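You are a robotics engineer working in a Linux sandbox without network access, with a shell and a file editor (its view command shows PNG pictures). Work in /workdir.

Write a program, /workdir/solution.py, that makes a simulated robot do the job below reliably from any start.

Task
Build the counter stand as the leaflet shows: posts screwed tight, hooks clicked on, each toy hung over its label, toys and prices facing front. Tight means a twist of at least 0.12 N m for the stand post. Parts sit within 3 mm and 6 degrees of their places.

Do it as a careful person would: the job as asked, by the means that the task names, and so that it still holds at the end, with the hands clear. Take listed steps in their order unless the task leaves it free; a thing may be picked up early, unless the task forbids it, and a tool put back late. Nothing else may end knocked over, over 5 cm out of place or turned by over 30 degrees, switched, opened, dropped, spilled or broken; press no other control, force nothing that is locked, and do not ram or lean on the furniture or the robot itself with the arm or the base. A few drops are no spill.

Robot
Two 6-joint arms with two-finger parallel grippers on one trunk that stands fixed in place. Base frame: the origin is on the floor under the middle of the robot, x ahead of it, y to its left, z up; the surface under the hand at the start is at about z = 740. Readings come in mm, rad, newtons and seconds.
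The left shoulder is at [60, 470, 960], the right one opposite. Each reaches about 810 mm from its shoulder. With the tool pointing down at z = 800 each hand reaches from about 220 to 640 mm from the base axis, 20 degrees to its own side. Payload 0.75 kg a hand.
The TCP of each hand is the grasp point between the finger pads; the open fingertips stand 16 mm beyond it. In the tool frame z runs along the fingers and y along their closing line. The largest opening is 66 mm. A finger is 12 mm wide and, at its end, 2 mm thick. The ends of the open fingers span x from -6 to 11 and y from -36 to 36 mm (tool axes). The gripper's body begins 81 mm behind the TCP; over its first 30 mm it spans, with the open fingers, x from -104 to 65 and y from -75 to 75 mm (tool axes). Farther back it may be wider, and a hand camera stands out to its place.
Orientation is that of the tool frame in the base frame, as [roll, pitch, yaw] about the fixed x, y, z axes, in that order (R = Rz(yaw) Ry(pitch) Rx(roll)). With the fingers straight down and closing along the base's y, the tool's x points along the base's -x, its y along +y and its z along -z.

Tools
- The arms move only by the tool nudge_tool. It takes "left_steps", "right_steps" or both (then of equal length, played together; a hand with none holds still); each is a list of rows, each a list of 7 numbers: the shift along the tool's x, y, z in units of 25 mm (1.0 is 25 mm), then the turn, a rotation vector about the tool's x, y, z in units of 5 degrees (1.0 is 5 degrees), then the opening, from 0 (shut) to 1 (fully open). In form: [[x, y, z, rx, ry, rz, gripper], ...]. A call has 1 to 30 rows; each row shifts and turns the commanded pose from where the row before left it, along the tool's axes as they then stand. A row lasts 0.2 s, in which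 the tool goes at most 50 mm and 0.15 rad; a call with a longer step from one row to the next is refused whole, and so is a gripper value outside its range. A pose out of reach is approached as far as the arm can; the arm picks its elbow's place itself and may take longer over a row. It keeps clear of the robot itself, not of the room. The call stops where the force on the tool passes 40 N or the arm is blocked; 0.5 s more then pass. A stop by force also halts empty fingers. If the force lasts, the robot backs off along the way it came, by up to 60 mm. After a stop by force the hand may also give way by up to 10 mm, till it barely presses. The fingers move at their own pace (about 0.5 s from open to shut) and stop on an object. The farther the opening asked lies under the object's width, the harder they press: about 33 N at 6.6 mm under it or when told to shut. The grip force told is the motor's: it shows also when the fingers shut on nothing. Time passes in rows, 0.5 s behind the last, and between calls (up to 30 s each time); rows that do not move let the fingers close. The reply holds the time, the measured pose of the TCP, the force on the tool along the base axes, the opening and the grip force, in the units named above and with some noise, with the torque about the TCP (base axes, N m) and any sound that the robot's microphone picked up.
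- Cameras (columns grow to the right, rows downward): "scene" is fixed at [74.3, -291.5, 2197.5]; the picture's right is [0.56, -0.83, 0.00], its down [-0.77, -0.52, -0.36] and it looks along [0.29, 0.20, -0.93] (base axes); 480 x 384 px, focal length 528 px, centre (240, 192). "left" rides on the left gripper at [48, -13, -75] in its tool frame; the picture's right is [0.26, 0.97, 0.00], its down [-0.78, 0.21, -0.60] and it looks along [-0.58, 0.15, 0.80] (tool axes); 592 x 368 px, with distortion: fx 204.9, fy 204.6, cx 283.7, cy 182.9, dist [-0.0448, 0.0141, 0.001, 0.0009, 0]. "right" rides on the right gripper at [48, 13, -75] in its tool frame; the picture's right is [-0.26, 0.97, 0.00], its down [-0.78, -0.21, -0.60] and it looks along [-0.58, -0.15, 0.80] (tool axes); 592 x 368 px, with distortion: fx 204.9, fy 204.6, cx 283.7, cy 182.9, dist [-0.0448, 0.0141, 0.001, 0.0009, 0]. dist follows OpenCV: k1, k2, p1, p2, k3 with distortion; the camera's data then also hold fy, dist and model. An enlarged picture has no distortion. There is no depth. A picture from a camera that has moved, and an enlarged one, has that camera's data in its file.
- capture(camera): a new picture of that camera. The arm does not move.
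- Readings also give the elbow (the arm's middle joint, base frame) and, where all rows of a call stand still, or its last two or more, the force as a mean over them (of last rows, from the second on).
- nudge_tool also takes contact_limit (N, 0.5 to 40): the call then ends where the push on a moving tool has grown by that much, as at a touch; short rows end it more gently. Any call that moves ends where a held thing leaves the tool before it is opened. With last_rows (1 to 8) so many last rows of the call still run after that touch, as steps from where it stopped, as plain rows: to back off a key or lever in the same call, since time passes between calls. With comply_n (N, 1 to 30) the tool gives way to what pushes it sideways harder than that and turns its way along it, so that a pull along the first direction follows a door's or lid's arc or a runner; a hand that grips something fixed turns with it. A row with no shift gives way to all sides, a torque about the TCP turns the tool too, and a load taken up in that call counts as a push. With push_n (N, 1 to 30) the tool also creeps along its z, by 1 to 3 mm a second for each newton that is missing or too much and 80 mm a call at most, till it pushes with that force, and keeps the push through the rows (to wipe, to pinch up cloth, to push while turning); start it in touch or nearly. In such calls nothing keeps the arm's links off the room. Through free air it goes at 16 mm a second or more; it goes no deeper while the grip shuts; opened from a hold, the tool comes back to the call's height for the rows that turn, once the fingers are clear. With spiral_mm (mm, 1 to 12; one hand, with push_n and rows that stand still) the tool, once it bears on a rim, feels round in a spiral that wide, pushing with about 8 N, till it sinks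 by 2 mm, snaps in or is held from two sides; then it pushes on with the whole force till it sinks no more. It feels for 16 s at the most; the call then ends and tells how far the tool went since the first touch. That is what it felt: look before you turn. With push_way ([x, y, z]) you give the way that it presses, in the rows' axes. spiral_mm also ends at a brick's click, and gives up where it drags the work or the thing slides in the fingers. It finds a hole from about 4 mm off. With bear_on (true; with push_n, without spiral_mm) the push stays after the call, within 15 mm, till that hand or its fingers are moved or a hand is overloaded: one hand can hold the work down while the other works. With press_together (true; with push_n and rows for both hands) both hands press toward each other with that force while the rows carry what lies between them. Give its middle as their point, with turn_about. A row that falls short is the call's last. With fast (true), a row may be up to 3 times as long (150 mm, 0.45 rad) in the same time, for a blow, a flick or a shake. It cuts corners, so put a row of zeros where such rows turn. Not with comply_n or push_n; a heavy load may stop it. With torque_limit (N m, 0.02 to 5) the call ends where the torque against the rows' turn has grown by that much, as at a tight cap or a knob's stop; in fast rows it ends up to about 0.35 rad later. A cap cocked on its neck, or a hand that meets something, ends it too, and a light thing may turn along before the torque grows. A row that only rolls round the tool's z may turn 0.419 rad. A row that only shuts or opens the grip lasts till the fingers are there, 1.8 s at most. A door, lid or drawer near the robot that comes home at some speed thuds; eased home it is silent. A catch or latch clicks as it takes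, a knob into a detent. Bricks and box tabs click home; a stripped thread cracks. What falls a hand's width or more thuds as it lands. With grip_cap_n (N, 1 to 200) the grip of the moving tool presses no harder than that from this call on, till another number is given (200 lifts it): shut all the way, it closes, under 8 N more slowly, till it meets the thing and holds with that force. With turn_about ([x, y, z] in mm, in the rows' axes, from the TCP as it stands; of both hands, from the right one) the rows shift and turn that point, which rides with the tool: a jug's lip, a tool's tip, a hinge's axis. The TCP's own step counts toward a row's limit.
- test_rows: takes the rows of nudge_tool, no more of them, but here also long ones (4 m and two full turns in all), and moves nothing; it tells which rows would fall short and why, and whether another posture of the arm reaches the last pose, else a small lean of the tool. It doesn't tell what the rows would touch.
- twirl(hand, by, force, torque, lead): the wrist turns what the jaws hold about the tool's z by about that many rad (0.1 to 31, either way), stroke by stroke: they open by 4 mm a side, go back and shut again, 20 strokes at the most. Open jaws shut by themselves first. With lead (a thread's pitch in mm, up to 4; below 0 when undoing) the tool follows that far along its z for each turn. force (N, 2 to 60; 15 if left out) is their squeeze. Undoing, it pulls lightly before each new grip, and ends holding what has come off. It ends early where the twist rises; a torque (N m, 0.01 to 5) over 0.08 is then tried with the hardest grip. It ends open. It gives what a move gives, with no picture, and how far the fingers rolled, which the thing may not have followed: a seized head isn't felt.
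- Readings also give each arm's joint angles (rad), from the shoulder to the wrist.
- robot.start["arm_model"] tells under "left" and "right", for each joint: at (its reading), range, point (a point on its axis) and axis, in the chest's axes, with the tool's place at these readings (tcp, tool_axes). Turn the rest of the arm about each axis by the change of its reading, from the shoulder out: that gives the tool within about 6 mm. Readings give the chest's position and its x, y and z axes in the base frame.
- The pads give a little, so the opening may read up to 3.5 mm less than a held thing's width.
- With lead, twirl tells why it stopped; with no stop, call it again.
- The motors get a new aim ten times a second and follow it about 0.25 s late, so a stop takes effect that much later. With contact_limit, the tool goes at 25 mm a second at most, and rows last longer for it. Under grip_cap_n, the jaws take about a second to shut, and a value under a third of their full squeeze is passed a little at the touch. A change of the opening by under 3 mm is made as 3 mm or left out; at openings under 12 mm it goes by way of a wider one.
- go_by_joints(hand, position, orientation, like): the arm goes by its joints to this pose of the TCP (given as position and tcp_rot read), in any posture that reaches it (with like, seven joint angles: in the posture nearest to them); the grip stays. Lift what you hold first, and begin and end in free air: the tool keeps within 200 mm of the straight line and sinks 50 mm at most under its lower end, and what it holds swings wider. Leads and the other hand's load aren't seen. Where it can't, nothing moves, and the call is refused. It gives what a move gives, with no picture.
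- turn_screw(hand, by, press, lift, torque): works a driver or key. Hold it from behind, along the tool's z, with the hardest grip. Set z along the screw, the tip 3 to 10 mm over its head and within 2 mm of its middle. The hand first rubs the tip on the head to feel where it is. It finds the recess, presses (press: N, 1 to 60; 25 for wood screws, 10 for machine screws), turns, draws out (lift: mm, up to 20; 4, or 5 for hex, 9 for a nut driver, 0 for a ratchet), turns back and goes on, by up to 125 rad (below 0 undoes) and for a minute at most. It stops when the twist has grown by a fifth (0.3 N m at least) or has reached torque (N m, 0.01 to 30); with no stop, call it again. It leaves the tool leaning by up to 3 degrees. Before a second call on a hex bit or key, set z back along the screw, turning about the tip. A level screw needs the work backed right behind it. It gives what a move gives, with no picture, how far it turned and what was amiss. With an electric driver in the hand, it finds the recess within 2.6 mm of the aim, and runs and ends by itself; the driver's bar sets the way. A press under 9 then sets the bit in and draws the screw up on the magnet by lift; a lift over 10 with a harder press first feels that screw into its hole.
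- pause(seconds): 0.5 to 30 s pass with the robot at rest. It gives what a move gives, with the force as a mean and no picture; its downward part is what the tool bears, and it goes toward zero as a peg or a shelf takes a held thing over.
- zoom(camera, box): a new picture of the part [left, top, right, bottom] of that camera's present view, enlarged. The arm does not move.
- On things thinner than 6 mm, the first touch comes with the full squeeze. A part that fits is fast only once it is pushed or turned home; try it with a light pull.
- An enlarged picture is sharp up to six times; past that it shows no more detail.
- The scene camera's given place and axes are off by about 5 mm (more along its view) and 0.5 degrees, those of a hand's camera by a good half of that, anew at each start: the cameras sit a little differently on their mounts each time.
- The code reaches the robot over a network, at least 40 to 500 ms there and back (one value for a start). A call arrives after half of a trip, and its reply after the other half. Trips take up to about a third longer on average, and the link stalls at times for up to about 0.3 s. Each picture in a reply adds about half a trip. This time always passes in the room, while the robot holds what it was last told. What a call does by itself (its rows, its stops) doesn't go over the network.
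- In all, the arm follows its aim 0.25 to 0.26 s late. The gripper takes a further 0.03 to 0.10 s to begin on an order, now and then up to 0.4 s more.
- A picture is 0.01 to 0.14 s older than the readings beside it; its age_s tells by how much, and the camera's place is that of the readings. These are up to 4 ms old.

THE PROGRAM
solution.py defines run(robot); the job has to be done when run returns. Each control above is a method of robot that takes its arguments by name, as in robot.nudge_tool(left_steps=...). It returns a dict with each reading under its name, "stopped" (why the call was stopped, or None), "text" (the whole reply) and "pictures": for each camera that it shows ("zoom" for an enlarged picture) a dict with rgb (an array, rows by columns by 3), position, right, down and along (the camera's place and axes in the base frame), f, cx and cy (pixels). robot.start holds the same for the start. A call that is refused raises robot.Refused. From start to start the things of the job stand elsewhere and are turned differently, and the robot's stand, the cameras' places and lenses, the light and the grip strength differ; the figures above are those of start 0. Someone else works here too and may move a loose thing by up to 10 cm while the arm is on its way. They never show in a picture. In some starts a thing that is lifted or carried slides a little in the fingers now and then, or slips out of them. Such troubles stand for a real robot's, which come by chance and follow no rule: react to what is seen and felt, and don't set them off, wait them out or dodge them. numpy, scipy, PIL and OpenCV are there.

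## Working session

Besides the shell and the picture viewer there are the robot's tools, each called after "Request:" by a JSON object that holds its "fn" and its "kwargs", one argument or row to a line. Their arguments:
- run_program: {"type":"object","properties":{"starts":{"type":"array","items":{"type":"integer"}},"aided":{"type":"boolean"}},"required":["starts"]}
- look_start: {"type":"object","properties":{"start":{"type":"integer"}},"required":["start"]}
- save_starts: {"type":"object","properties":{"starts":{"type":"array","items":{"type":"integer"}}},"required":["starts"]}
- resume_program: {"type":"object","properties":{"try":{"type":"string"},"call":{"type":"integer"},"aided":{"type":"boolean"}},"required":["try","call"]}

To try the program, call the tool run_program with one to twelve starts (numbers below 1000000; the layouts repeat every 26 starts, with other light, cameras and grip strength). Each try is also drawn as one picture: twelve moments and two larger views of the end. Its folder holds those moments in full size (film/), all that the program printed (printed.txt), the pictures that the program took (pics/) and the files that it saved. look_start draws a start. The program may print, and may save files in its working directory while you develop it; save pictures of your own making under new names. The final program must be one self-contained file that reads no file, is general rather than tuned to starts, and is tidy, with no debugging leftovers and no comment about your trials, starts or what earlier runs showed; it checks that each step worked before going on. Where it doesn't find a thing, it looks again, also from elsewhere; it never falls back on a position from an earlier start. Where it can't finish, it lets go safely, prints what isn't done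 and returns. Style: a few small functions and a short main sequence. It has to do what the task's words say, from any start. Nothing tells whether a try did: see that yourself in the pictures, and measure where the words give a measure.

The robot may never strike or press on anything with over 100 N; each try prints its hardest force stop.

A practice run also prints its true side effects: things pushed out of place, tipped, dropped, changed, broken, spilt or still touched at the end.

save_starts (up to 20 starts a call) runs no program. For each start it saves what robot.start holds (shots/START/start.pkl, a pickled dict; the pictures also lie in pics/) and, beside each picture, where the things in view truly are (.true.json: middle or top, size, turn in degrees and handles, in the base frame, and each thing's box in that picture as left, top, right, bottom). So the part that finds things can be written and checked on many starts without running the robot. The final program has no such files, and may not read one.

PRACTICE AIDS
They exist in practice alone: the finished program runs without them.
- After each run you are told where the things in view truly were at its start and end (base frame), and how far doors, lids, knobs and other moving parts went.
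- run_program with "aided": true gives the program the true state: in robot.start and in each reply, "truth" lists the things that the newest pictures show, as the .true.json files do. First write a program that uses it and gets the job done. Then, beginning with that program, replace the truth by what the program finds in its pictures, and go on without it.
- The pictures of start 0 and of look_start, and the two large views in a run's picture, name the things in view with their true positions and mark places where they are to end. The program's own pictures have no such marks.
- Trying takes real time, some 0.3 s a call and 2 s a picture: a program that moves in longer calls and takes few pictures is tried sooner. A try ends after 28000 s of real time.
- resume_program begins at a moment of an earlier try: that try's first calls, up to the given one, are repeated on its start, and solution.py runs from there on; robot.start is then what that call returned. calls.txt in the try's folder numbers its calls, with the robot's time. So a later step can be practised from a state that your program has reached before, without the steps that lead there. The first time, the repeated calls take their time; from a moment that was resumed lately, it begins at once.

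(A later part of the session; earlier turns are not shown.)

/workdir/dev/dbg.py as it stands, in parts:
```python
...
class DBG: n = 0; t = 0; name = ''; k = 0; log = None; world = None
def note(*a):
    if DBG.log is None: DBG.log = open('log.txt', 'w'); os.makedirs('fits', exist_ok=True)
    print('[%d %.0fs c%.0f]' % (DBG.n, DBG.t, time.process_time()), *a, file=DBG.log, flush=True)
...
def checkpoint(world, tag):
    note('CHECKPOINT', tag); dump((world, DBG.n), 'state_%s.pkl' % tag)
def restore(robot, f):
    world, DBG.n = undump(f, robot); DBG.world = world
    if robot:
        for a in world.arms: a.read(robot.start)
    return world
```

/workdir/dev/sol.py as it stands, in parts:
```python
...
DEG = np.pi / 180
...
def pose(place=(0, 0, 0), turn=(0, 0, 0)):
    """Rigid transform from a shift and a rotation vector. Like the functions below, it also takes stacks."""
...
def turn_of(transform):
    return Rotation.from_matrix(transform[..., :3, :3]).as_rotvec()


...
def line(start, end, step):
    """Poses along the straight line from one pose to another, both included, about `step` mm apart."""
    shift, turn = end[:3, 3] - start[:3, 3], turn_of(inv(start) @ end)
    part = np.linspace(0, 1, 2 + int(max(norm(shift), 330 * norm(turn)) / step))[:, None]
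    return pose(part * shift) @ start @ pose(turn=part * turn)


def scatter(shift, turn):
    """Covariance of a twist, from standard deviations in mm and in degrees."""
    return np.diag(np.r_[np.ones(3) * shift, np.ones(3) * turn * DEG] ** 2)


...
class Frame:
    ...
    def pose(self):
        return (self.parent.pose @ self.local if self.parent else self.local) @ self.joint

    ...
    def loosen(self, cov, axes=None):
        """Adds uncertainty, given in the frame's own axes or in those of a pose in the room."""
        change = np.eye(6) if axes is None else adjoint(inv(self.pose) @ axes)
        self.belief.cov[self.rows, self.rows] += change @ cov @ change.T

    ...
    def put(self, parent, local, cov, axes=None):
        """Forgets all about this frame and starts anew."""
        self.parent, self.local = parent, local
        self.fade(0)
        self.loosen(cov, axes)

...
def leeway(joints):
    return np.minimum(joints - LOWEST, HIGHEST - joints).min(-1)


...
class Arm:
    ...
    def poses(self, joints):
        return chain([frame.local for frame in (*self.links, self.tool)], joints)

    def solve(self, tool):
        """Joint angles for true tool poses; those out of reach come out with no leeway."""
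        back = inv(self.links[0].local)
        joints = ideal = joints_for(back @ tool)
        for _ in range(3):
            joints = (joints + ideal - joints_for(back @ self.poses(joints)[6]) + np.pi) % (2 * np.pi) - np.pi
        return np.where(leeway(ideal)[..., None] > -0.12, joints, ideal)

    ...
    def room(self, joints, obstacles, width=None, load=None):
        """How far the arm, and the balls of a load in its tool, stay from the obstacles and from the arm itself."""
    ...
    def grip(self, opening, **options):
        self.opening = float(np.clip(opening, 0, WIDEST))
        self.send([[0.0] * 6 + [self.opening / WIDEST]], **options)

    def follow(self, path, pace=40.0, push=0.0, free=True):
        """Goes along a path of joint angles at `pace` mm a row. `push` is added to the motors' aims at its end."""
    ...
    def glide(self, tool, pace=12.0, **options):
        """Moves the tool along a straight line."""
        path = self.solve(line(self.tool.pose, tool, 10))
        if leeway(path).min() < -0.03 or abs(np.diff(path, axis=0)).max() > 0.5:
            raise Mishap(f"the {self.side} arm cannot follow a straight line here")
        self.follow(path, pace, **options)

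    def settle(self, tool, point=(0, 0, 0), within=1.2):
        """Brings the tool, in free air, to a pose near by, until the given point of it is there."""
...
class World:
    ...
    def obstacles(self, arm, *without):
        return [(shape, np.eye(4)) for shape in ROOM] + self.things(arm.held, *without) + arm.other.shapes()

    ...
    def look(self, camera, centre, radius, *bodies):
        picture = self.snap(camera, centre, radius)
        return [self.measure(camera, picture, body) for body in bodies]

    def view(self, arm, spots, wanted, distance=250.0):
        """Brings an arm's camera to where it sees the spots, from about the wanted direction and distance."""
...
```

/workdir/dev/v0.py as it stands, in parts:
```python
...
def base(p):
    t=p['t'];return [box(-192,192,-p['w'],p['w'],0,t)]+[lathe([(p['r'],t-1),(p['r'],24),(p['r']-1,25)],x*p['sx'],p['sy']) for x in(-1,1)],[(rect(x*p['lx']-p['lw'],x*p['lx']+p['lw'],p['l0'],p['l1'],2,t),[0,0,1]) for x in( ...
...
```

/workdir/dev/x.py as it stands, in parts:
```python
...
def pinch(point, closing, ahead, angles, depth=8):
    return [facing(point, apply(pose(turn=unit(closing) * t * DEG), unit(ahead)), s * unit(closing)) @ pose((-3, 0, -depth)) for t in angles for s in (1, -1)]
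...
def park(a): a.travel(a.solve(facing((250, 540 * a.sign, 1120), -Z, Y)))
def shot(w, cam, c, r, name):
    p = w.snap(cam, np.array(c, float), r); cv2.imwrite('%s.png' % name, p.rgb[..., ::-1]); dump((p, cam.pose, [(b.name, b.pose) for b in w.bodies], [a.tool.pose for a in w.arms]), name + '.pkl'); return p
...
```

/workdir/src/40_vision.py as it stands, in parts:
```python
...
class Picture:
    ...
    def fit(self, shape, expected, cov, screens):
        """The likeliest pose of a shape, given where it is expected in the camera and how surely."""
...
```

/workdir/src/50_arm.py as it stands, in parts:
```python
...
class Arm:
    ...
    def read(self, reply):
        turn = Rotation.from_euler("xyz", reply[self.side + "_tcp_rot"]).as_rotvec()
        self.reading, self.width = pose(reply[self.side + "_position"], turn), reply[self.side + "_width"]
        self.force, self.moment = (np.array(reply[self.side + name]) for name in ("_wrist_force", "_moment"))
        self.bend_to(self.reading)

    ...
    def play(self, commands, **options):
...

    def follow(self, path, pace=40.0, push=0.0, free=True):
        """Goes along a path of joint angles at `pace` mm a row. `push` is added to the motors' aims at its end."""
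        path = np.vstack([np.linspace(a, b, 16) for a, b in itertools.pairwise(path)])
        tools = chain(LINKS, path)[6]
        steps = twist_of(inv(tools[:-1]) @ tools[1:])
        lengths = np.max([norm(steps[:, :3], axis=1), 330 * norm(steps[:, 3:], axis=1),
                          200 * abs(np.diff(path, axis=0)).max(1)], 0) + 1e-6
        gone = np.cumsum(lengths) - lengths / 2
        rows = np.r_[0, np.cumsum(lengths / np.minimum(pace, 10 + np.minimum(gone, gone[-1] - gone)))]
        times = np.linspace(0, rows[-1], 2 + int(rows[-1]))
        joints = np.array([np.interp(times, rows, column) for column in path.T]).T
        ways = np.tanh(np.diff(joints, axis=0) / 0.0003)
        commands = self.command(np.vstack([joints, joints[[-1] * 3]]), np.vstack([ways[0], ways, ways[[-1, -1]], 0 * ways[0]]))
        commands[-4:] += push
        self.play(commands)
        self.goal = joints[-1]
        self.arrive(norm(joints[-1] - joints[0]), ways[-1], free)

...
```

```bash
cd /workdir && cat dev/dbg.py dev/x.py dev/e1.py dev/e4.py build.py lg; ls dev runs
```

```text
# ---- development harness (appended by build.py)
import pickle, os, time, sys, types, io
np.set_printoptions(precision=2, suppress=True, linewidth=220)
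cv2.setNumThreads(1)
class DBG: n = 0; t = 0; name = ''; k = 0; log = None; world = None
def note(*a):
    if DBG.log is None: DBG.log = open('log.txt', 'w'); os.makedirs('fits', exist_ok=True)
    print('[%d %.0fs c%.0f]' % (DBG.n, DBG.t, time.process_time()), *a, file=DBG.log, flush=True)
def draw(pic, items, screens=(), im=None):
    im = pic.rgb[:, :, ::-1].copy() if im is None else im
    for shape, T, col in items:
        P, _ = pic.outline(shape, T, screens, 300)
        for u in pic.project(apply(T, P)): cv2.circle(im, (int(u[0] * 8), int(u[1] * 8)), 6, col, -1, cv2.LINE_AA, 3)
    return im
def _wrap(cls, name):
    def deco(f):
        old = getattr(cls, name); setattr(cls, name, lambda *a, **k: f(old, *a, **k))
    return deco
@_wrap(World, 'call')
def _(old, self, control, **a):
    DBG.world = self
    r = old(self, control, **a); DBG.n += 1; DBG.t = r.get('t', DBG.t); DBG.reply = r
    if 'truth' in r: DBG.truth = r['truth']
    extra = [l for l in r['text'].split('\n') if not l.startswith(('t:', 'left', 'right', 'chest'))]
    if control != 'zoom' and extra: note('  TEXT', extra)
    return r
@_wrap(World, 'measure')
def _(old, self, camera, picture, body, *a, **k):
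    DBG.name = camera.name[0] + '_' + body.name.replace(' ', '_'); before = body.middle
    ok = old(self, camera, picture, body, *a, **k); f = DBG.fit
    note('  fit', DBG.name, 'ok' if ok else 'FAIL', 'share %.2f sur %.1f' % (f.share, f.surprise), 'inno', DBG.inno, 'at', body.middle.round(1))
    return ok
@_wrap(Picture, 'fit')
def _(old, self, shape, expected, cov, screens):
    f = DBG.fit = old(self, shape, expected, cov, screens); DBG.k += 1
    if DBG.log is None: note('')
    m = pose(shape.middle); DBG.inno = (twist_of(inv(expected @ m) @ f.pose @ m) / [1, 1, 1, DEG, DEG, DEG]).round(1)
    im = draw(self, [(shape, expected, (0, 0, 255)), (shape, f.pose, (0, 255, 0))], screens)
    cv2.putText(im, '%d %s %.2f %.0f' % (DBG.n, DBG.name, f.share, f.surprise), (3, 14), 0, .5, (0, 255, 255), 1)
    cv2.imwrite('fits/%04d_%s.jpg' % (DBG.n, DBG.name), im)
    dump(dict(data=dict(rgb=self.rgb, f=self.focal, cx=self.centre[0] + .5, cy=self.centre[1] + .5), shape=shape, expected=expected, cov=cov, screens=screens, fit=f), 'fits/%04d_%s.pkl' % (DBG.n, DBG.name))
    return f
@_wrap(Arm, 'follow')
def _(old, self, path, *a, **k):
    t = DBG.t; old(self, path, *a, **k)
    note('    move', self.side[0], len(path), '%.1fs' % (DBG.t - t), 'tcp', self.tool.pose[:3, 3].round(1), 'miss', (self.tool.pose - self.poses(self.goal)[6])[:3, 3].round(1), 'dq', ((self.joints - self.goal) * 1e3).round(1), 'F', self.force, 'w', self.width)
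def _named():
    G = globals(); out = {}
    for k, v in G.items():
        if isinstance(v, (Shape, type, types.FunctionType)) and (isinstance(v, Shape) or getattr(v, '__module__', None) == World.__module__): out[k] = v
        elif type(v).__name__ == 'Kind': out[k] = v
        elif isinstance(v, list) and v and isinstance(v[0], Shape): out.update({'%s#%d' % (k, i): x for i, x in enumerate(v)})
    return out
def dump(obj, f):
    ids = {id(v): k for k, v in _named().items()}
    if DBG.world is not None: ids[id(DBG.world.robot)] = '#robot'
    ids.pop(id(None), 0)
    class P(pickle.Pickler):
        def persistent_id(s, o): return ids.get(id(o))
    with open(f, 'wb') as h: P(h).dump(obj)
def undump(f, robot=None):
    names = _named(); names['#robot'] = robot
    class U(pickle.Unpickler):
        def persistent_load(s, k): return names.get(k)
    return U(open(f, 'rb')).load()
def checkpoint(world, tag):
    note('CHECKPOINT', tag); dump((world, DBG.n), 'state_%s.pkl' % tag)
def restore(robot, f):
    world, DBG.n = undump(f, robot); DBG.world = world
    if robot:
        for a in world.arms: a.read(robot.start)
    return world
def fresh(w):
    for a in w.arms:
        a.give = np.array([[0, -1.5, -1, 0, 0, 0], [0, -2.4, -2.7, -13, -7, 0], [4.5, 11, 6.7, 2, 2, 5]]).T / 1000
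        a.give_cov = np.eye(3) * (abs(a.give[:, None]) / 4 + [0.002, 0, 0]) ** 2
def pinch(point, closing, ahead, angles, depth=8):
    return [facing(point, apply(pose(turn=unit(closing) * t * DEG), unit(ahead)), s * unit(closing)) @ pose((-3, 0, -depth)) for t in angles for s in (1, -1)]
def best(a, tools, without, width, back=45, lift=30):
    tools = np.array(tools); W = np.stack([tools @ pose(-back * Z), tools, pose(lift * Z) @ tools], 1); q = a.solve(W); lee = leeway(q).min(1)
    ok = np.flatnonzero((lee > .03) & (abs(np.diff(q, axis=1)).max((1, 2)) < .8)); sc = np.full(len(tools), -99.)
    if len(ok): sc[ok] = a.room(q[ok].reshape(-1, 6), a.world.obstacles(a, *without), width).reshape(-1, 3).min(1).clip(None, 8) + 10 * lee[ok].clip(None, .4)
    return sc
def park(a): a.travel(a.solve(facing((250, 540 * a.sign, 1120), -Z, Y)))
def shot(w, cam, c, r, name):
    p = w.snap(cam, np.array(c, float), r); cv2.imwrite('%s.png' % name, p.rgb[..., ::-1]); dump((p, cam.pose, [(b.name, b.pose) for b in w.bodies], [a.tool.pose for a in w.arms]), name + '.pkl'); return p
def take(w, a, b, G, opening, back=45, lift=30, **k):
    a.grip(opening); a.travel(a.solve(b.pose @ G @ pose(-back * Z))); c = (b.pose @ G)[:3, 3]
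    w.look(a.camera, c, 70, b); a.settle(b.pose @ G @ pose(-back * Z)); a.glide(b.pose @ G); a.settle(b.pose @ G); w.look(a.camera, c, 70, b)
    a.grip(0, **k); note('GRIP', a.width, DBG.reply[a.side + '_gripper_force']); b.hang_on(a.tool); b.loosen(scatter(1.5, 2), a.tool.pose); a.held = b
    a.glide(pose(lift * Z) @ a.tool.pose); w.look(a.camera, a.tool.pose[:3, 3], 80, b)
def drop(w, a, opening, back=45):
    b = a.held; a.grip(opening); a.held = None; b.hang_on(None); b.loosen(scatter(2, 2), pose(b.middle)); a.glide(a.tool.pose @ pose(-back * Z))
def rel(b, base): return (twist_of(inv(base.pose) @ b.pose)[3:] / DEG).round(1), (inv(base.pose) @ b.pose)[:3, 3].round(1)
def from_truth(w, start):
    sys.path.insert(0, '/workdir'); from truthlib import things
    S = {'base': BASE, 'post': POST, 'bar': BAR, 'sign': HEADER, 'hook': HOOK, 'card': CARD, 'holder': PRICE}
    w.by = {}
    for t in things(start):
        k = t['name'].split()[-1]; b = Body(w.belief, k + str(len(w.by.get(k, []))), S[k]); w.by.setdefault(k, []).append(b); w.bodies.append(b)
        R = pose(turn=t['yaw'] * DEG * Z)
        if k == 'card': R = R @ pose(turn=90 * DEG * X)
        if k == 'hook': R = R @ (pose(turn=90 * DEG * Y) if t['tilt'] > 50 else pose(turn=3 * DEG * X))
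        T = pose(t['centre']) @ R @ pose(-S[k].middle)
        if k == 'base': T[2, 3] = 740
        b.put(None, T, scatter((2, 2, .1), (.03, .03, 1)) if k in ('base', 'bar', 'sign', 'holder') else scatter(2, 1 if k == 'post' else 3), pose(t['centre'])); b.known = True; b.balls = b.shape.balls(9)
    b = Body(w.belief, 'postholder', POST_HOLDER); b.put(None, pose((585, 375, 740), 90 * DEG * Z), scatter(1, 1)); b.known = True; w.bodies.append(b)
    b = Body(w.belief, 'leaf', Shape([box((670, 800), (-525, -100), (740, 1030))])); b.known = True; w.bodies.append(b)
    b = Body(w.belief, 'rack', Shape([box((530, 605), (-380, -190), (740, 750)), box((593, 597), (-380, -190), (740, 778))])); b.known = True; w.bodies.append(b)
def calibrate(w):
    base = w.by['base'][0]
    for a in w.arms:
        a.glide(pose(60 * Z) @ a.tool.pose, free=False)
    for a in w.arms:
        a.travel(a.solve(facing((250, 540 * a.sign, 1120), -Z, Y)))
    w.look(w.scene, base.middle, 200, base)
    for a in w.arms:
        tips = Body(w.belief, 'tips', FINGERTIPS); tips.put(a.tool, np.eye(4), scatter(0.1, 0.2))
        for k, way in enumerate([(-.3, .4, 1), (-1, .2, 1), (-.6, 1, .6), (-1, -.3, .5), (0, 0, 1), (-1, .5, .4), (0, 1, 1)]):
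            spots = apply(base.pose, box(both(100), both(40), [30]))
            w.view(a, spots, np.multiply(way, [1, a.sign, 1]), 330 if k == 0 else 240)
            w.look(a.camera, base.middle, 230 if k == 0 else 170, base)
            if k in (0, 4): w.measure(a.camera, w.snap(a.camera, a.tool.pose[:3, 3], 45), tips, [(Shape([box((-33, 25), (s * 36, s * 56), (-80, -28)) for s in both(1)]), a.tool.pose)], 0.4)
        note(a.side, [(twist_of(inv(L) @ f.local) / [1, 1, 1, DEG, DEG, DEG]).round(1) for L, f in zip([a.shoulder, *LINKS[1:6], a.camera.told], [*a.links, a.camera])], a.give.T * 1e3)
        a.travel(a.solve(facing((250, 540 * a.sign, 1120), -Z, Y)))
def run(robot):
    w = World(robot); from_truth(w, 5); calibrate(w); checkpoint(w, 'cal')
    L, R = w.arms
    for a, ks in ((L, ['post', 'card', 'bar']), (R, ['sign', 'holder', 'hook'])):
        for k in ks:
            for b in w.by[k]:
                w.look(w.scene, b.middle, b.shape.radius, b)
                for way in ((-1, 0, 1), (0, a.sign, 1)):
                    w.view(a, b.middle[None], way, 200); w.look(a.camera, b.middle, b.shape.radius * 1.1, b)
        a.travel(a.solve(facing((250, 540 * a.sign, 1120), -Z, Y)))
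    checkpoint(w, 'seen')
    out = []
    for a in w.arms[::-1]:
        a.give = np.array([np.zeros(6), [0, -3.3, -2, -16, -10, -60], [5, 10, 5.5, 2.7, 2, 5]]).T / 1000; g = a.give.copy()
        for k in range(36 if a is R else 20):
            while True:
                q = a.solve(facing(RANDOM.uniform((280, -100, 880), (620, 520, 1080)) * [1, a.sign, 1], RANDOM.normal((.3, 0, -1), .5), RANDOM.normal(0, 1, 3)))
                if leeway(q) > .1 and abs(q - a.joints).max() < 1.3 and a.room(q[None], w.obstacles(a))[0] > 29: break
            a.astray = k < 20; q0 = a.joints; path = a.route(q); a.travel(q); a.give = g.copy()
            out.append((a.side, k, q0, path, q, a.joints, a.force, a.moment, a.give_terms(q, np.sign(q - path[-2]))))
        a.travel(a.solve(facing((250, 540 * a.sign, 1120), -Z, Y)))
    pickle.dump(out, open('servo.pkl', 'wb'))
def run(robot):
    w = restore(robot, '/workdir/runs/012_start5/state_free.pkl'); L, R = w.arms; base = w.by['base'][0]; b = w.by['post'][0]; a = L
    b.put(base, pose((-172, 42, 16)), scatter(.5, 1)); foot = b.pose[:3, 3]
    w.view(R, foot[None] + 5 * Z, (-.3, -1, .35), 280); w.look(R.camera, b.middle, 140, base, b)
    A = -np.arange(0, 720, 6) * DEG; S = pose(turn=A[:, None] * Z); runs = []
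    for z in (120, 165, 200):
      for p in (30, 45, 60, 70, 80, 90):
        if z < 200 and p > 60: continue
        for g in pinch((0, 0, z), Y, X, [p], 2):
            q = a.solve(base.pose @ pose((-172, 42, 15)) @ S @ g); ok = (leeway(q) > .03)
            ok[ok] = a.room(q[ok], w.obstacles(a, b), 30) > 10 if ok.any() else []
            ok = ok[1:] & ok[:-1] & (abs(np.diff(q, axis=0)).max(1) < .35); n = 0; top = (0, 0)
            for i, o in enumerate(ok): n = (n + 1) * o; top = max(top, (n, i))
            runs.append((top[0], z, p, q[top[1] - top[0] + 1:top[1] + 2]))
    note([(int(r[0]) * 6, r[1], r[2]) for r in runs]); q = max(runs, key=lambda r: r[0])[3][:51]
    qb = a.solve(a.poses(q)[6] @ pose(-45 * Z)); k = leeway(qb).argmax(); a.grip(34); a.travel(qb[k]); a.glide(a.poses(q[k])[6]); a.follow(q[k::-1])
    for s in range(6):
        a.settle(a.poses(q[0])[6]); a.grip(0); note('GRIP', a.width); tight = False
        for i in range(0, len(q) - 1, 10):
            a.follow(q[i:i + 11], 25, free=False); lag = turn_of(a.tool.pose @ inv(a.poses(a.goal)[6])) / DEG; note('LAG', lag, a.moment)
            if lag[2] > 1.2: tight = True; break
        a.grip(30); shot(w, R.camera, foot, 25, 's%d' % s); base.loosen(scatter((3, 3, 0), (0, 0, 3)), b.pose); b.loosen(scatter(1, .5)); w.look(R.camera, b.middle, 170, base, b); note(rel(b, base), turn_of(base.pose) / DEG)
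        if tight or abs(turn_of(base.pose)[2] / DEG + 90) > 3 or DBG.fit.share < .5: break
        a.follow(q[::-1])
    checkpoint(w, 'screwed')
import glob,sys
parts=[open(f).read().rstrip('\n') for f in sorted(glob.glob('/workdir/src/*.py'))]
code='\n\n\n'.join(parts)+'\n'
open('/workdir/dev/sol.py','w').write(code)
extra=''.join('\n\n'+open('/workdir/dev/'+f+'.py').read() for f in sys.argv[1:])
open('/workdir/solution.py','w').write(code+extra)
#!/bin/bash
# usage: lg RUN [regex] [width]
sed -E -e 's/ +/ /g; s/\[ /[/g; s/\. / /g; s/ \]/]/g; s/-0([] ])/0\1/g' /workdir/runs/$1*/log.txt | grep -E "${2:-.}" | cut -c1-${3:-170}
dev:
__pycache__
dbg.py
e1.py
e2.py
e3.py
e4.py
ex.py
fake.py
k0.py
m0.py
sol.py
v0.py
x.py

runs:
002_start1
004_start2
005_start5
006_start21
006_start31
006_start5
007_start5
008_start5
009_start5
010_start5
011_start5
012_start5
013_start5
014_start5
```

```bash
cd /workdir && ./lg 014 'LAG|GRIP|TEXT|array|fit' 150 | tail -22; ls pics tmp | head -100
```

```text
[211 457s c1] LAG [-0.19 0.08 0.12] [-0.15 0.08 -0.07]
[212 461s c1] LAG [-0.19 0.24 0.33] [-0.12 -0.27 0.1]
[213 463s c1] LAG [-0.02 0.26 0.2] [-0.14 -0.22 0.07]
[216 465s c1] fit r_base0 ok share 1.00 sur 0.1 inno [0.7 0.1 -0.1 0 0 0] at [525.5 50.3 752.5]
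[216 465s c1] fit r_post0 ok share 0.86 sur 0.4 inno [-0.3 0.4 -0.9 -0.1 0.1 0] at [567.6 222.6 863]
[216 465s c1] (array([0.3, 0.2, 0]), array([-172.7, 42.5, 13.1])) [-0.02 0.01 -90.05]
[221 477s c1] GRIP 19.0
[222 482s c1] LAG [-0.06 -0.02 -0.17] [0.24 -0.01 0.07]
[223 486s c1] LAG [-0.07 -0.08 -0.06] [0.09 0.03 -0.09]
[224 491s c1] LAG [-0.15 0.33 0.15] [-0.09 0.02 0.01]
[225 493s c1] LAG [-0.08 0.4 0.31] [-0.19 -0.22 0.12]
[228 495s c1] fit r_base0 ok share 1.00 sur 0.0 inno [0.2 0 0 0 0 0] at [525.5 50 752.5]
[228 495s c2] fit r_post0 ok share 0.87 sur 0.6 inno [-1.2 0.3 -0.9 0.1 0.1 0] at [567.8 223.2 862.3]
[228 495s c2] (array([0.4, 0.3, 0.1]), array([-173.6, 42.8, 12.3])) [-0.02 0.01 -90.04]
[236 512s c2] GRIP 19.0
[237 516s c2] LAG [-0.31 0.02 -0.07] [-0.01 -0.22 -0.01]
[238 521s c2] LAG [0.12 -0.05 0.29] [0 -0.15 0.05]
[239 525s c2] LAG [0.22 0.67 0.48] [-0.08 -0.13 0.22]
[240 527s c2] LAG [0.42 0.88 0.58] [-0.07 -0.13 0.24]
[243 530s c2] fit r_base0 ok share 1.00 sur 0.1 inno [-0.1 -0.6 0 0 0 0.2] at [524.9 50.2 752.5]
[243 530s c2] fit r_post0 ok share 0.89 sur 0.2 inno [-0.5 0.2 -0.8 -0.1 0 0] at [566.7 223.7 861.6]
[243 530s c2] (array([0.3, 0.3, 0.1]), array([-173.9, 42.8, 11.7])) [-0.02 0.01 -89.85]
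pics:

tmp:
a.png
b.png
e1.py
e2.py
e2b.py
e3.py
e4.py
e5.py
e6.py
err.pkl
fake
hk.pkl
s1.py
```

View /workdir/start0/pics/000_scene.png

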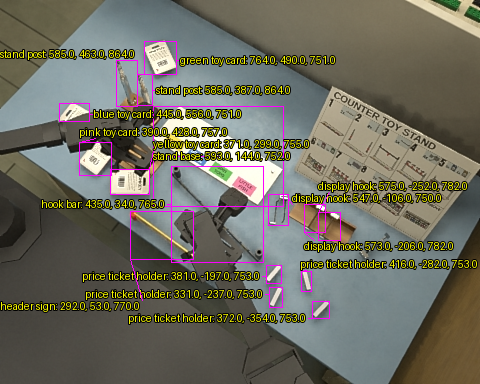

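```bash
cd /workdir && ls runs/002_start1 runs/002_start1/pics runs/004_start2 runs/004_start2/pics | head -120; cat runs/014_start5/printed.txt | tail; ls runs/014_start5; cat truthlib.py mont.py
```

```text
runs/002_start1:
pics

runs/002_start1/pics:
000_left.json
000_left.png
000_right.json
000_right.png
000_scene.json
000_scene.png

runs/004_start2:
bar.png
base.png
calls.txt
card2.png
cards.png
film
film.png
hooks.png
l1.png
l2.png
l3.png
l4.png
l5.png
l6.png
leaf.png
pics
price.png
printed.txt
solution.py

runs/004_start2/pics:
000_left.json
000_left.png
000_right.json
000_right.png
000_scene.json
000_scene.png
001_zoom.json
001_zoom.png
002_zoom.json
002_zoom.png
003_zoom.json
003_zoom.png
004_zoom.json
004_zoom.png
005_zoom.json
005_zoom.png
006_zoom.json
006_zoom.png
007_zoom.json
007_zoom.png
008_zoom.json
008_zoom.png
009_zoom.json
009_zoom.png
010_zoom.json
010_zoom.png
011_zoom.json
011_zoom.png
012_zoom.json
012_zoom.png
013_zoom.json
013_zoom.png
calls.txt
film
film.png
fits
log.txt
pics
printed.txt
s0.pkl
s0.png
s1.pkl
s1.png
s2.pkl
s2.png
s3.pkl
s3.png
s4.pkl
s4.png
s5.pkl
s5.png
solution.py
state_screwed.pkl
import json
def things(s):
    th={}
    for c in ['scene','left','right']:
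        for t in json.load(open(f'/workdir/shots/{s}/pics/000_{c}.true.json'))['things']:
            th[(t['name'],tuple(t['centre']))]=t
    return [th[k] for k in sorted(th)]
import sys, cv2, numpy as np
def mont(files,out,cols,scale=1):
    ims=[cv2.imread(f) for f in files]
    h=max(i.shape[0] for i in ims); w=max(i.shape[1] for i in ims)
    rows=(len(ims)+cols-1)//cols
    M=np.zeros((rows*h,cols*w,3),np.uint8)
    for k,i in enumerate(ims):
        M[k//cols*h:k//cols*h+i.shape[0],k%cols*w:k%cols*w+i.shape[1]]=i
    if scale!=1: M=cv2.resize(M,None,fx=scale,fy=scale,interpolation=cv2.INTER_CUBIC if scale>1 else cv2.INTER_AREA)
    cv2.imwrite(out,M)
if __name__=='__main__':
    mont(sys.argv[4:],sys.argv[1],int(sys.argv[2]),float(sys.argv[3]))
```

```bash
cd /workdir && python mont.py tmp/a.png 3 1 runs/004_start2/l[1-6].png
```

```text
(no output)
```

View /workdir/tmp/a.png

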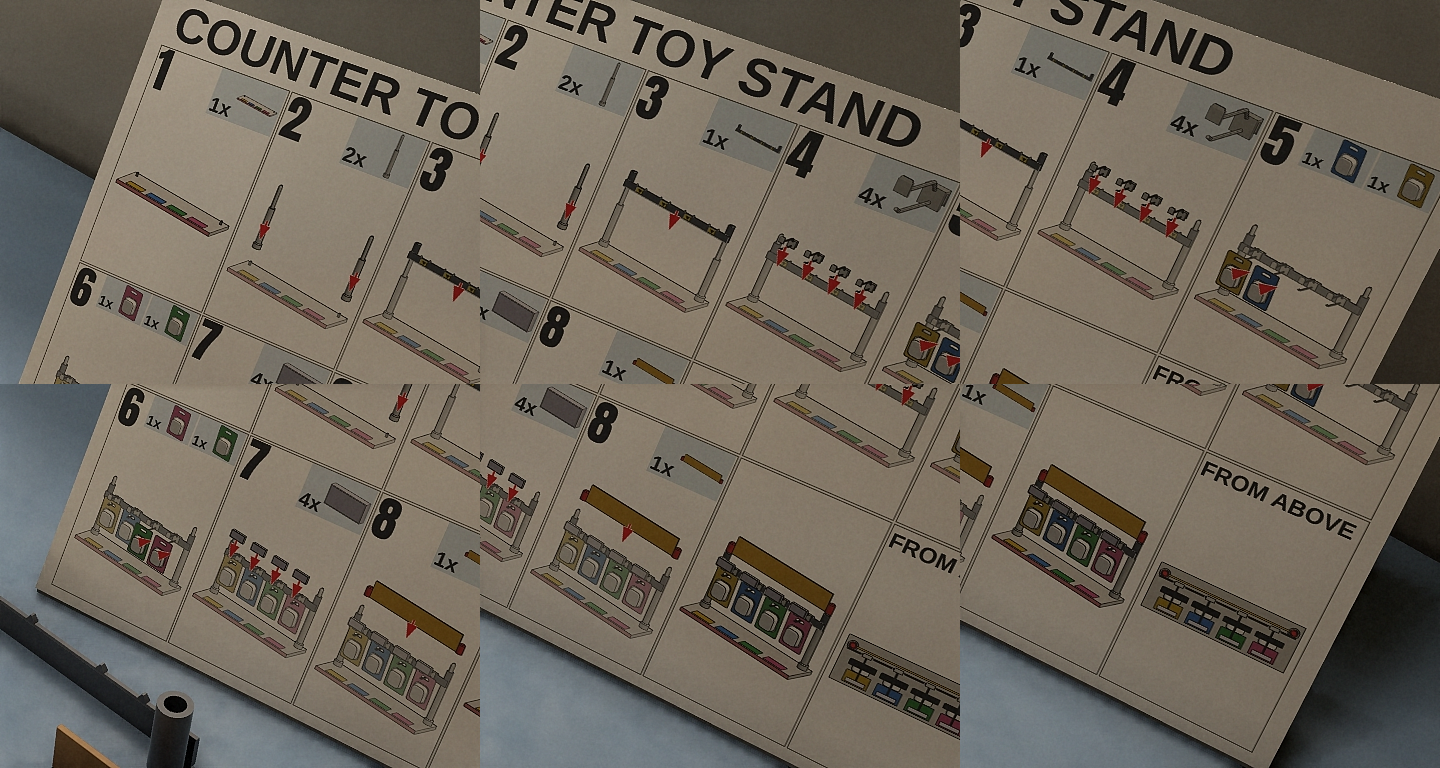

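```bash
cd /workdir && cat > dev/e5.py <<'EOF'
def run(robot):
    w = restore(robot, '/workdir/runs/014_start5/state_screwed.pkl'); L, R = w.arms; base = w.by['base'][0]; b = w.by['post'][0]; a = L
    b.put(base, pose((-172, 42, 12)), scatter(.5, 1)); foot = b.pose[:3, 3]
    A = -np.arange(0, 720, 6) * DEG; S = pose(turn=A[:, None] * Z); runs = []
    for g in pinch((0, 0, 120), Y, X, [60], 2):
            q = a.solve(base.pose @ pose((-172, 42, 12)) @ S @ g); ok = (leeway(q) > .03)
            ok[ok] = a.room(q[ok], w.obstacles(a, b), 30) > 10 if ok.any() else []
            ok = ok[1:] & ok[:-1] & (abs(np.diff(q, axis=0)).max(1) < .35); n = 0; top = (0, 0)
            for i, o in enumerate(ok): n = (n + 1) * o; top = max(top, (n, i))
            runs.append((top[0], q[top[1] - top[0] + 1:top[1] + 2]))
    q = max(runs, key=lambda r: r[0])[1][:51]
    a.follow(np.vstack([a.joints, q[::-1]]))
    a.settle(a.poses(q[0])[6]); a.grip(0); note('GRIP', a.width)
    for i in range(0, len(q) - 2, 2):
        a.follow(q[i:i + 3], 12, free=False); lag = turn_of(a.tool.pose @ inv(a.poses(a.goal)[6])) / DEG; note('LAG', lag, a.moment, a.force)
        base.loosen(scatter((3, 3, 0), (0, 0, 3)), b.pose); w.look(R.camera, b.middle, 170, base); note('BASE', turn_of(base.pose) / DEG, b.pose[:3, 3])
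        if abs(turn_of(base.pose)[2] / DEG + 90) > 14 or DBG.fit.share < .5: break
    a.grip(30); a.glide(a.tool.pose @ pose(-45 * Z)); park(a)
    c = np.array([690., -470, 790]); w.view(R, c[None], (-1, 0, .4), 200); shot(w, R.camera, c, 120, 'leaf0'); shot(w, R.camera, c, 50, 'leaf1')
    checkpoint(w, 'tight')
EOF
python build.py dbg x e5
```

```text
(no output)
```

Request:
{"fn": "resume_program", "kwargs": {
  "try": "014_start5",
  "call": 245
}}

```text
start 5: the program ran to its end; ended at 619 s after 45 calls; force stops 0; side effects: none; picture: runs/015_start5/film.png
truly, at the start (base frame, mm): stand base middle [525.0, 50.0, 752.0], turned -90.0 degrees; hook bar middle [410.0, 50.0, 765.0], turned -90.0 degrees; yellow toy card middle [592.0, 489.0, 751.0], turned -10.0 degrees; blue toy card middle [269.0, 470.0, 751.0], turned 88.0 degrees; green toy card middle [666.0, 324.0, 751.0], turned 69.0 degrees; pink toy card middle [458.0, 490.0, 755.0], turned -112.0 degrees; price ticket holder middle [285.0, -294.0, 753.0], turned -50.0 degrees; price ticket holder middle [463.0, -347.0, 753.0], turned -50.0 degrees; price ticket holder middle [454.0, -262.0, 753.0], turned 33.0 degrees; price ticket holder middle [274.0, -98.0, 753.0], turned -94.0 degrees; header sign middle [322.0, 50.0, 770.0], turned -90.0 degrees; stand post middle [585.0, 413.0, 864.0], turned -90.0 degrees; stand post middle [585.0, 337.0, 864.0], turned -90.0 degrees; display hook middle [587.0, -162.0, 750.0], turned 164.0 degrees; display hook middle [556.0, -262.0, 782.0], turned -90.0 degrees; display hook middle [556.0, -308.0, 782.0], turned -90.0 degrees
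truly, at the end (base frame, mm): stand base middle [536.0, 51.0, 752.0], turned -93.0 degrees; hook bar middle [410.0, 50.0, 765.0], turned -90.0 degrees; yellow toy card middle [592.0, 489.0, 751.0], turned -10.0 degrees; blue toy card middle [269.0, 470.0, 751.0], turned 88.0 degrees; green toy card middle [666.0, 324.0, 751.0], turned 69.0 degrees; pink toy card middle [458.0, 490.0, 755.0], turned -112.0 degrees; price ticket holder middle [285.0, -294.0, 753.0], turned -50.0 degrees; price ticket holder middle [463.0, -347.0, 753.0], turned -50.0 degrees; price ticket holder middle [454.0, -262.0, 753.0], turned 33.0 degrees; price ticket holder middle [274.0, -98.0, 753.0], turned -94.0 degrees; header sign middle [322.0, 50.0, 770.0], turned -90.0 degrees; stand post middle [585.0, 413.0, 864.0], turned -90.0 degrees; stand post middle [587.0, 221.0, 862.0], turned -93.0 degrees; display hook middle [587.0, -162.0, 750.0], turned 164.0 degrees; display hook middle [556.0, -262.0, 782.0], turned -90.0 degrees; display hook middle [556.0, -308.0, 782.0], turned -90.0 degrees
```

```bash
cd /workdir && ./lg 015 'LAG|GRIP|TEXT|BASE|CHECK' 150 | tail -32; tail -5 runs/014_start5/calls.txt | cut -c1-150
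```

```text
[254 562s c0] GRIP 0.0
[255 565s c0] LAG [0.35 0.22 0.13] [0.01 -0.16 0.01] [-1.3 -6.8 1.5]
[256 565s c1] BASE [-0.02 0.01 -92.97] [586.5 221.05 751.95]
[257 568s c1] LAG [0.26 0.36 0.35] [-0.01 -0.12 0.06] [-3 -4.6 1.9]
[258 568s c1] BASE [-0.02 0.01 -93.04] [586.94 221.4 751.95]
[259 570s c1] LAG [0.26 0.25 0.74] [-0.01 -0.06 0.03] [-1.2 -4.4 1.7]
[260 570s c1] BASE [-0.02 0.01 -93.07] [587.01 221.65 751.95]
[261 573s c1] LAG [0.37 0.33 0.5] [0.04 -0.1 -0.03] [-3.6 -2 0.8]
[262 573s c1] BASE [-0.02 0.01 -93.07] [586.97 221.53 751.95]
[263 576s c1] LAG [0.15 0.38 0.79] [0.02 -0.03 0.04] [0 -4 1.9]
[264 576s c1] BASE [-0.02 0.01 -93.09] [587.1 221.5 751.95]
[265 579s c1] LAG [0.36 -0.04 1.84] [-0.09 -0.05 -0.03] [-1.3 0 1.9]
[266 579s c1] BASE [-0.02 0.01 -93.07] [586.97 221.59 751.95]
[267 582s c1] LAG [0.39 -0.1 1.96] [-0.04 0 0.06] [1 -0.4 -0.7]
[268 582s c1] BASE [-0.02 0.01 -93.07] [587.01 221.81 751.95]
[269 585s c1] LAG [0.43 0.22 1.99] [0.02 0.08 0.03] [3.4 -1.5 0.5]
[270 585s c1] BASE [-0.02 0.01 -93.06] [586.95 221.77 751.95]
[271 588s c1] LAG [0.66 0.86 1.97] [0.04 0.09 0.04] [-0.2 -0.2 -0.2]
[272 588s c1] BASE [-0.02 0.01 -93.07] [587.1 222.22 751.95]
[273 590s c1] LAG [0.83 0.74 1.97] [-0.01 -0.03 -0.02] [-1.6 0.1 -1.1]
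[274 590s c1] BASE [-0.02 0.01 -93.07] [587.05 221.88 751.95]
[275 593s c1] LAG [0.79 0.85 2.08] [-0.04 -0.1 -0.04] [-0.8 0 -1.4]
[276 593s c1] BASE [-0.02 0.01 -93.07] [587 221.71 751.95]
[277 596s c1] LAG [0.68 1 2.01] [0.02 -0.02 0.05] [-2.9 1 -0.1]
[278 596s c1] BASE [-0.02 0.01 -93.07] [587.11 222.08 751.95]
[279 599s c1] LAG [1.01 0.91 2.38] [-0.05 0.06 -0.02] [0.7 -0.1 -1.2]
[280 599s c1] BASE [-0.02 0.01 -93.07] [586.96 221.92 751.95]
[281 602s c1] LAG [1.01 1 2.3] [-0.02 -0.02 -0.02] [-2.3 0.6 -0.9]
[282 602s c1] BASE [-0.02 0.01 -93.08] [587.09 221.91 751.95]
[283 604s c1] LAG [0.95 0.66 2.21] [-0.03 -0.03 0.05] [-5 0.6 -1.3]
[284 604s c1] BASE [-0.02 0.01 -93.07] [587.11 222.04 751.95]
[290 618s c1] CHECKPOINT tight
241 529.5 s nudge_tool
242 529.7 s zoom
243 529.8 s zoom
244 534.0 s nudge_tool
245 537.8 s nudge_tool
```

```bash
cd /workdir && sed -i '/a.follow(np.vstack(\[a.joints, q\[::-1\]\]))/d' dev/e5.py && python build.py dbg x e5; python mont.py tmp/a.png 2 1 runs/015_start5/leaf[01].png
```

```text
(no output)
```

Request:
{"fn": "resume_program", "kwargs": {
  "try": "014_start5",
  "call": 245
}}

```text
start 5: the program ran to its end; ended at 597 s after 38 calls; force stops 0; side effects: none; picture: runs/016_start5/film.png
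truly, at the start (base frame, mm): stand base middle [525.0, 50.0, 752.0], turned -90.0 degrees; hook bar middle [410.0, 50.0, 765.0], turned -90.0 degrees; yellow toy card middle [592.0, 489.0, 751.0], turned -10.0 degrees; blue toy card middle [269.0, 470.0, 751.0], turned 88.0 degrees; green toy card middle [666.0, 324.0, 751.0], turned 69.0 degrees; pink toy card middle [458.0, 490.0, 755.0], turned -112.0 degrees; price ticket holder middle [285.0, -294.0, 753.0], turned -50.0 degrees; price ticket holder middle [463.0, -347.0, 753.0], turned -50.0 degrees; price ticket holder middle [454.0, -262.0, 753.0], turned 33.0 degrees; price ticket holder middle [274.0, -98.0, 753.0], turned -94.0 degrees; header sign middle [322.0, 50.0, 770.0], turned -90.0 degrees; stand post middle [585.0, 413.0, 864.0], turned -90.0 degrees; stand post middle [585.0, 337.0, 864.0], turned -90.0 degrees; display hook middle [587.0, -162.0, 750.0], turned 164.0 degrees; display hook middle [556.0, -262.0, 782.0], turned -90.0 degrees; display hook middle [556.0, -308.0, 782.0], turned -90.0 degrees
truly, at the end (base frame, mm): stand base middle [524.0, 50.0, 752.0], turned -90.0 degrees; hook bar middle [410.0, 50.0, 765.0], turned -90.0 degrees; yellow toy card middle [592.0, 489.0, 751.0], turned -10.0 degrees; blue toy card middle [269.0, 470.0, 751.0], turned 88.0 degrees; green toy card middle [666.0, 324.0, 751.0], turned 69.0 degrees; pink toy card middle [458.0, 490.0, 755.0], turned -112.0 degrees; price ticket holder middle [285.0, -294.0, 753.0], turned -50.0 degrees; price ticket holder middle [463.0, -347.0, 753.0], turned -50.0 degrees; price ticket holder middle [454.0, -262.0, 753.0], turned 33.0 degrees; price ticket holder middle [274.0, -98.0, 753.0], turned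 -94.0 degrees; header sign middle [322.0, 50.0, 770.0], turned -90.0 degrees; stand post middle [585.0, 413.0, 864.0], turned -90.0 degrees; stand post middle [566.0, 222.0, 862.0], turned -90.0 degrees; display hook middle [587.0, -162.0, 750.0], turned 164.0 degrees; display hook middle [556.0, -262.0, 782.0], turned -90.0 degrees; display hook middle [556.0, -308.0, 782.0], turned -90.0 degrees
```

```bash
cd /workdir && ./lg 016 'LAG|GRIP|TEXT|BASE|CHECK' 150 | tail -32
```

```text
[247 540s c0] GRIP 19.0
[248 543s c0] LAG [-0.58 -0.38 0.73] [-0.12 -0.04 0.23] [2.3 -2.5 0.3]
[249 543s c0] BASE [-0.02 0.01 -89.86] [566.37 222.83 751.96]
[250 546s c0] LAG [-0.48 -0.15 0.64] [0.03 0.18 0.26] [4.3 -4.6 0]
[251 546s c0] BASE [-0.02 0.01 -89.89] [566.53 222.94 751.96]
[252 549s c0] LAG [-0.48 -0.06 0.39] [-0.05 0.09 0.13] [5.6 -3.3 0.6]
[253 549s c0] BASE [-0.02 0.01 -89.88] [566.48 223.02 751.96]
[254 552s c0] LAG [-0.42 0.02 0.3] [0.02 -0.1 0.16] [-0.1 0.6 -0.9]
[255 552s c1] BASE [-0.02 0.01 -89.88] [566.48 223.26 751.96]
[256 554s c1] LAG [-0.42 0.16 0.46] [0.2 0.21 0.2] [2.3 -1.9 2.4]
[257 554s c1] BASE [-0.02 0.01 -89.86] [566.29 222.66 751.96]
[258 557s c1] LAG [-0.55 0.33 0.4] [0.25 0.09 0.19] [1.6 -0.9 1.1]
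[259 557s c1] BASE [-0.02 0.01 -89.87] [566.39 222.74 751.96]
[260 560s c1] LAG [-0.45 0.34 0.36] [0.18 -0.02 0.06] [3.3 -1.7 -0.9]
[261 560s c1] BASE [-0.02 0.01 -89.87] [566.42 223.09 751.96]
[262 563s c1] LAG [-0.46 0.41 0.72] [0.13 -0.01 0.18] [3.8 -0.9 0.4]
[263 563s c1] BASE [-0.02 0.01 -89.89] [566.57 223.27 751.96]
[264 566s c1] LAG [-0.35 0.4 0.59] [-0.01 0.03 -0.06] [1.9 -1.4 -0.6]
[265 566s c1] BASE [-0.02 0.01 -89.86] [566.3 222.96 751.96]
[266 569s c1] LAG [-0.14 0.33 0.92] [0.02 -0.11 0.2] [0.8 0.2 -0.2]
[267 569s c1] BASE [-0.02 0.01 -89.87] [566.38 223.34 751.96]
[268 572s c1] LAG [-0.09 0.32 0.83] [0.05 0.08 0.12] [2.9 -1.7 0.3]
[269 572s c1] BASE [-0.02 0.01 -89.88] [566.46 223.43 751.96]
[270 574s c1] LAG [-0.15 0.6 1.03] [-0.03 -0.18 0.19] [-0.3 0.2 -0.4]
[271 574s c1] BASE [-0.02 0.01 -89.88] [566.42 223.09 751.96]
[272 577s c1] LAG [0.02 0.32 0.67] [-0.01 -0.38 0.15] [-3 0.3 -0.2]
[273 577s c1] BASE [-0.02 0.01 -89.88] [566.5 223.17 751.96]
[274 580s c1] LAG [0.23 0.54 1.31] [-0.09 -0.17 0.22] [-3.2 -0.8 0]
[275 580s c1] BASE [-0.02 0.01 -89.87] [566.38 223.21 751.96]
[276 583s c1] LAG [0.09 0.64 0.91] [-0.13 -0.16 0.14] [0.6 -0.7 0.3]
[277 583s c1] BASE [-0.02 0.01 -89.88] [566.44 222.93 751.96]
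[283 597s c1] CHECKPOINT tight
```

View /workdir/tmp/a.png

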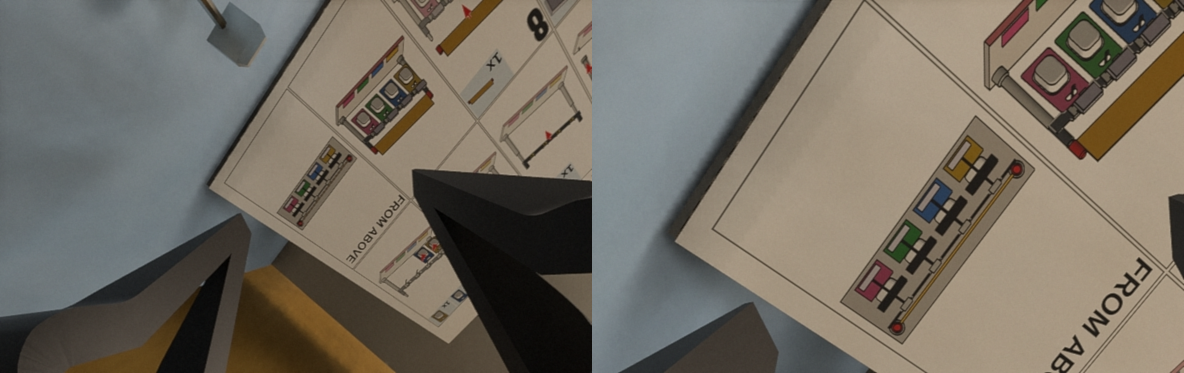

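```bash
cd /workdir && python - <<'EOF'
import cv2, numpy as np
im=cv2.imread('runs/015_start5/leaf1.png')
src=np.float32([(1036-592,165),(902-592,346),(841-592,306),(977-592,116)])
s=3.5
dst=np.float32([(0,0),(384,0),(384,136),(0,136)])*s+20
o=cv2.warpPerspective(im,cv2.getPerspectiveTransform(src,dst),(int(384*s+40),int(136*s+40)),flags=cv2.INTER_CUBIC)
o=cv2.convertScaleAbs(o,alpha=1.7)
for y in range(-60,61,10):
    v=int((68-y)*s+20); cv2.line(o,(0,v),(40,v),(0,0,255),1); cv2.putText(o,str(y),(42,v+4),0,.4,(0,0,255))
cv2.imwrite('tmp/a.png',o)
EOF
python - <<'EOF'
import re
p='/workdir/src/50_arm.py'; s=open(p).read()
s=s.replace("def follow(self, path, pace=40.0, push=0.0, free=True):","def follow(self, path, pace=40.0, push=0.0, free=True, **options):").replace("        self.play(commands)\n","        self.play(commands, **options)\n")
open(p,'w').write(s)
p='/workdir/dev/e5.py'; s=open(p).read()
s=s[:s.index("    for i in range(0, len(q) - 2, 2):")]+'''    i = 0
    for lim in (.1, .15, .2, .25, .3, .4, .5):
        if i > len(q) - 8:
            a.grip(30); a.follow(q[i::-1]); a.settle(a.poses(q[0])[6]); a.grip(0); i = 0
        try: a.follow(np.vstack([a.joints, q[i + 1:i + 7]]), 12, free=False, torque_limit=lim); note('LIM', lim, 'no stop')
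        except Mishap as e: note('LIM', lim, e)
        i = norm(q - a.joints, axis=1).argmin(); note('LAG', i, a.moment, a.force)
        base.loosen(scatter((3, 3, 0), (0, 0, 3)), b.pose); w.look(R.camera, b.middle, 170, base); note('BASE', turn_of(base.pose) / DEG, b.pose[:3, 3]); shot(w, R.camera, foot + 8 * Z, 22, 't%d' % (lim * 100))
'''
open(p,'w').write(s)
EOF
python build.py dbg x e5
```

```text
(no output)
```

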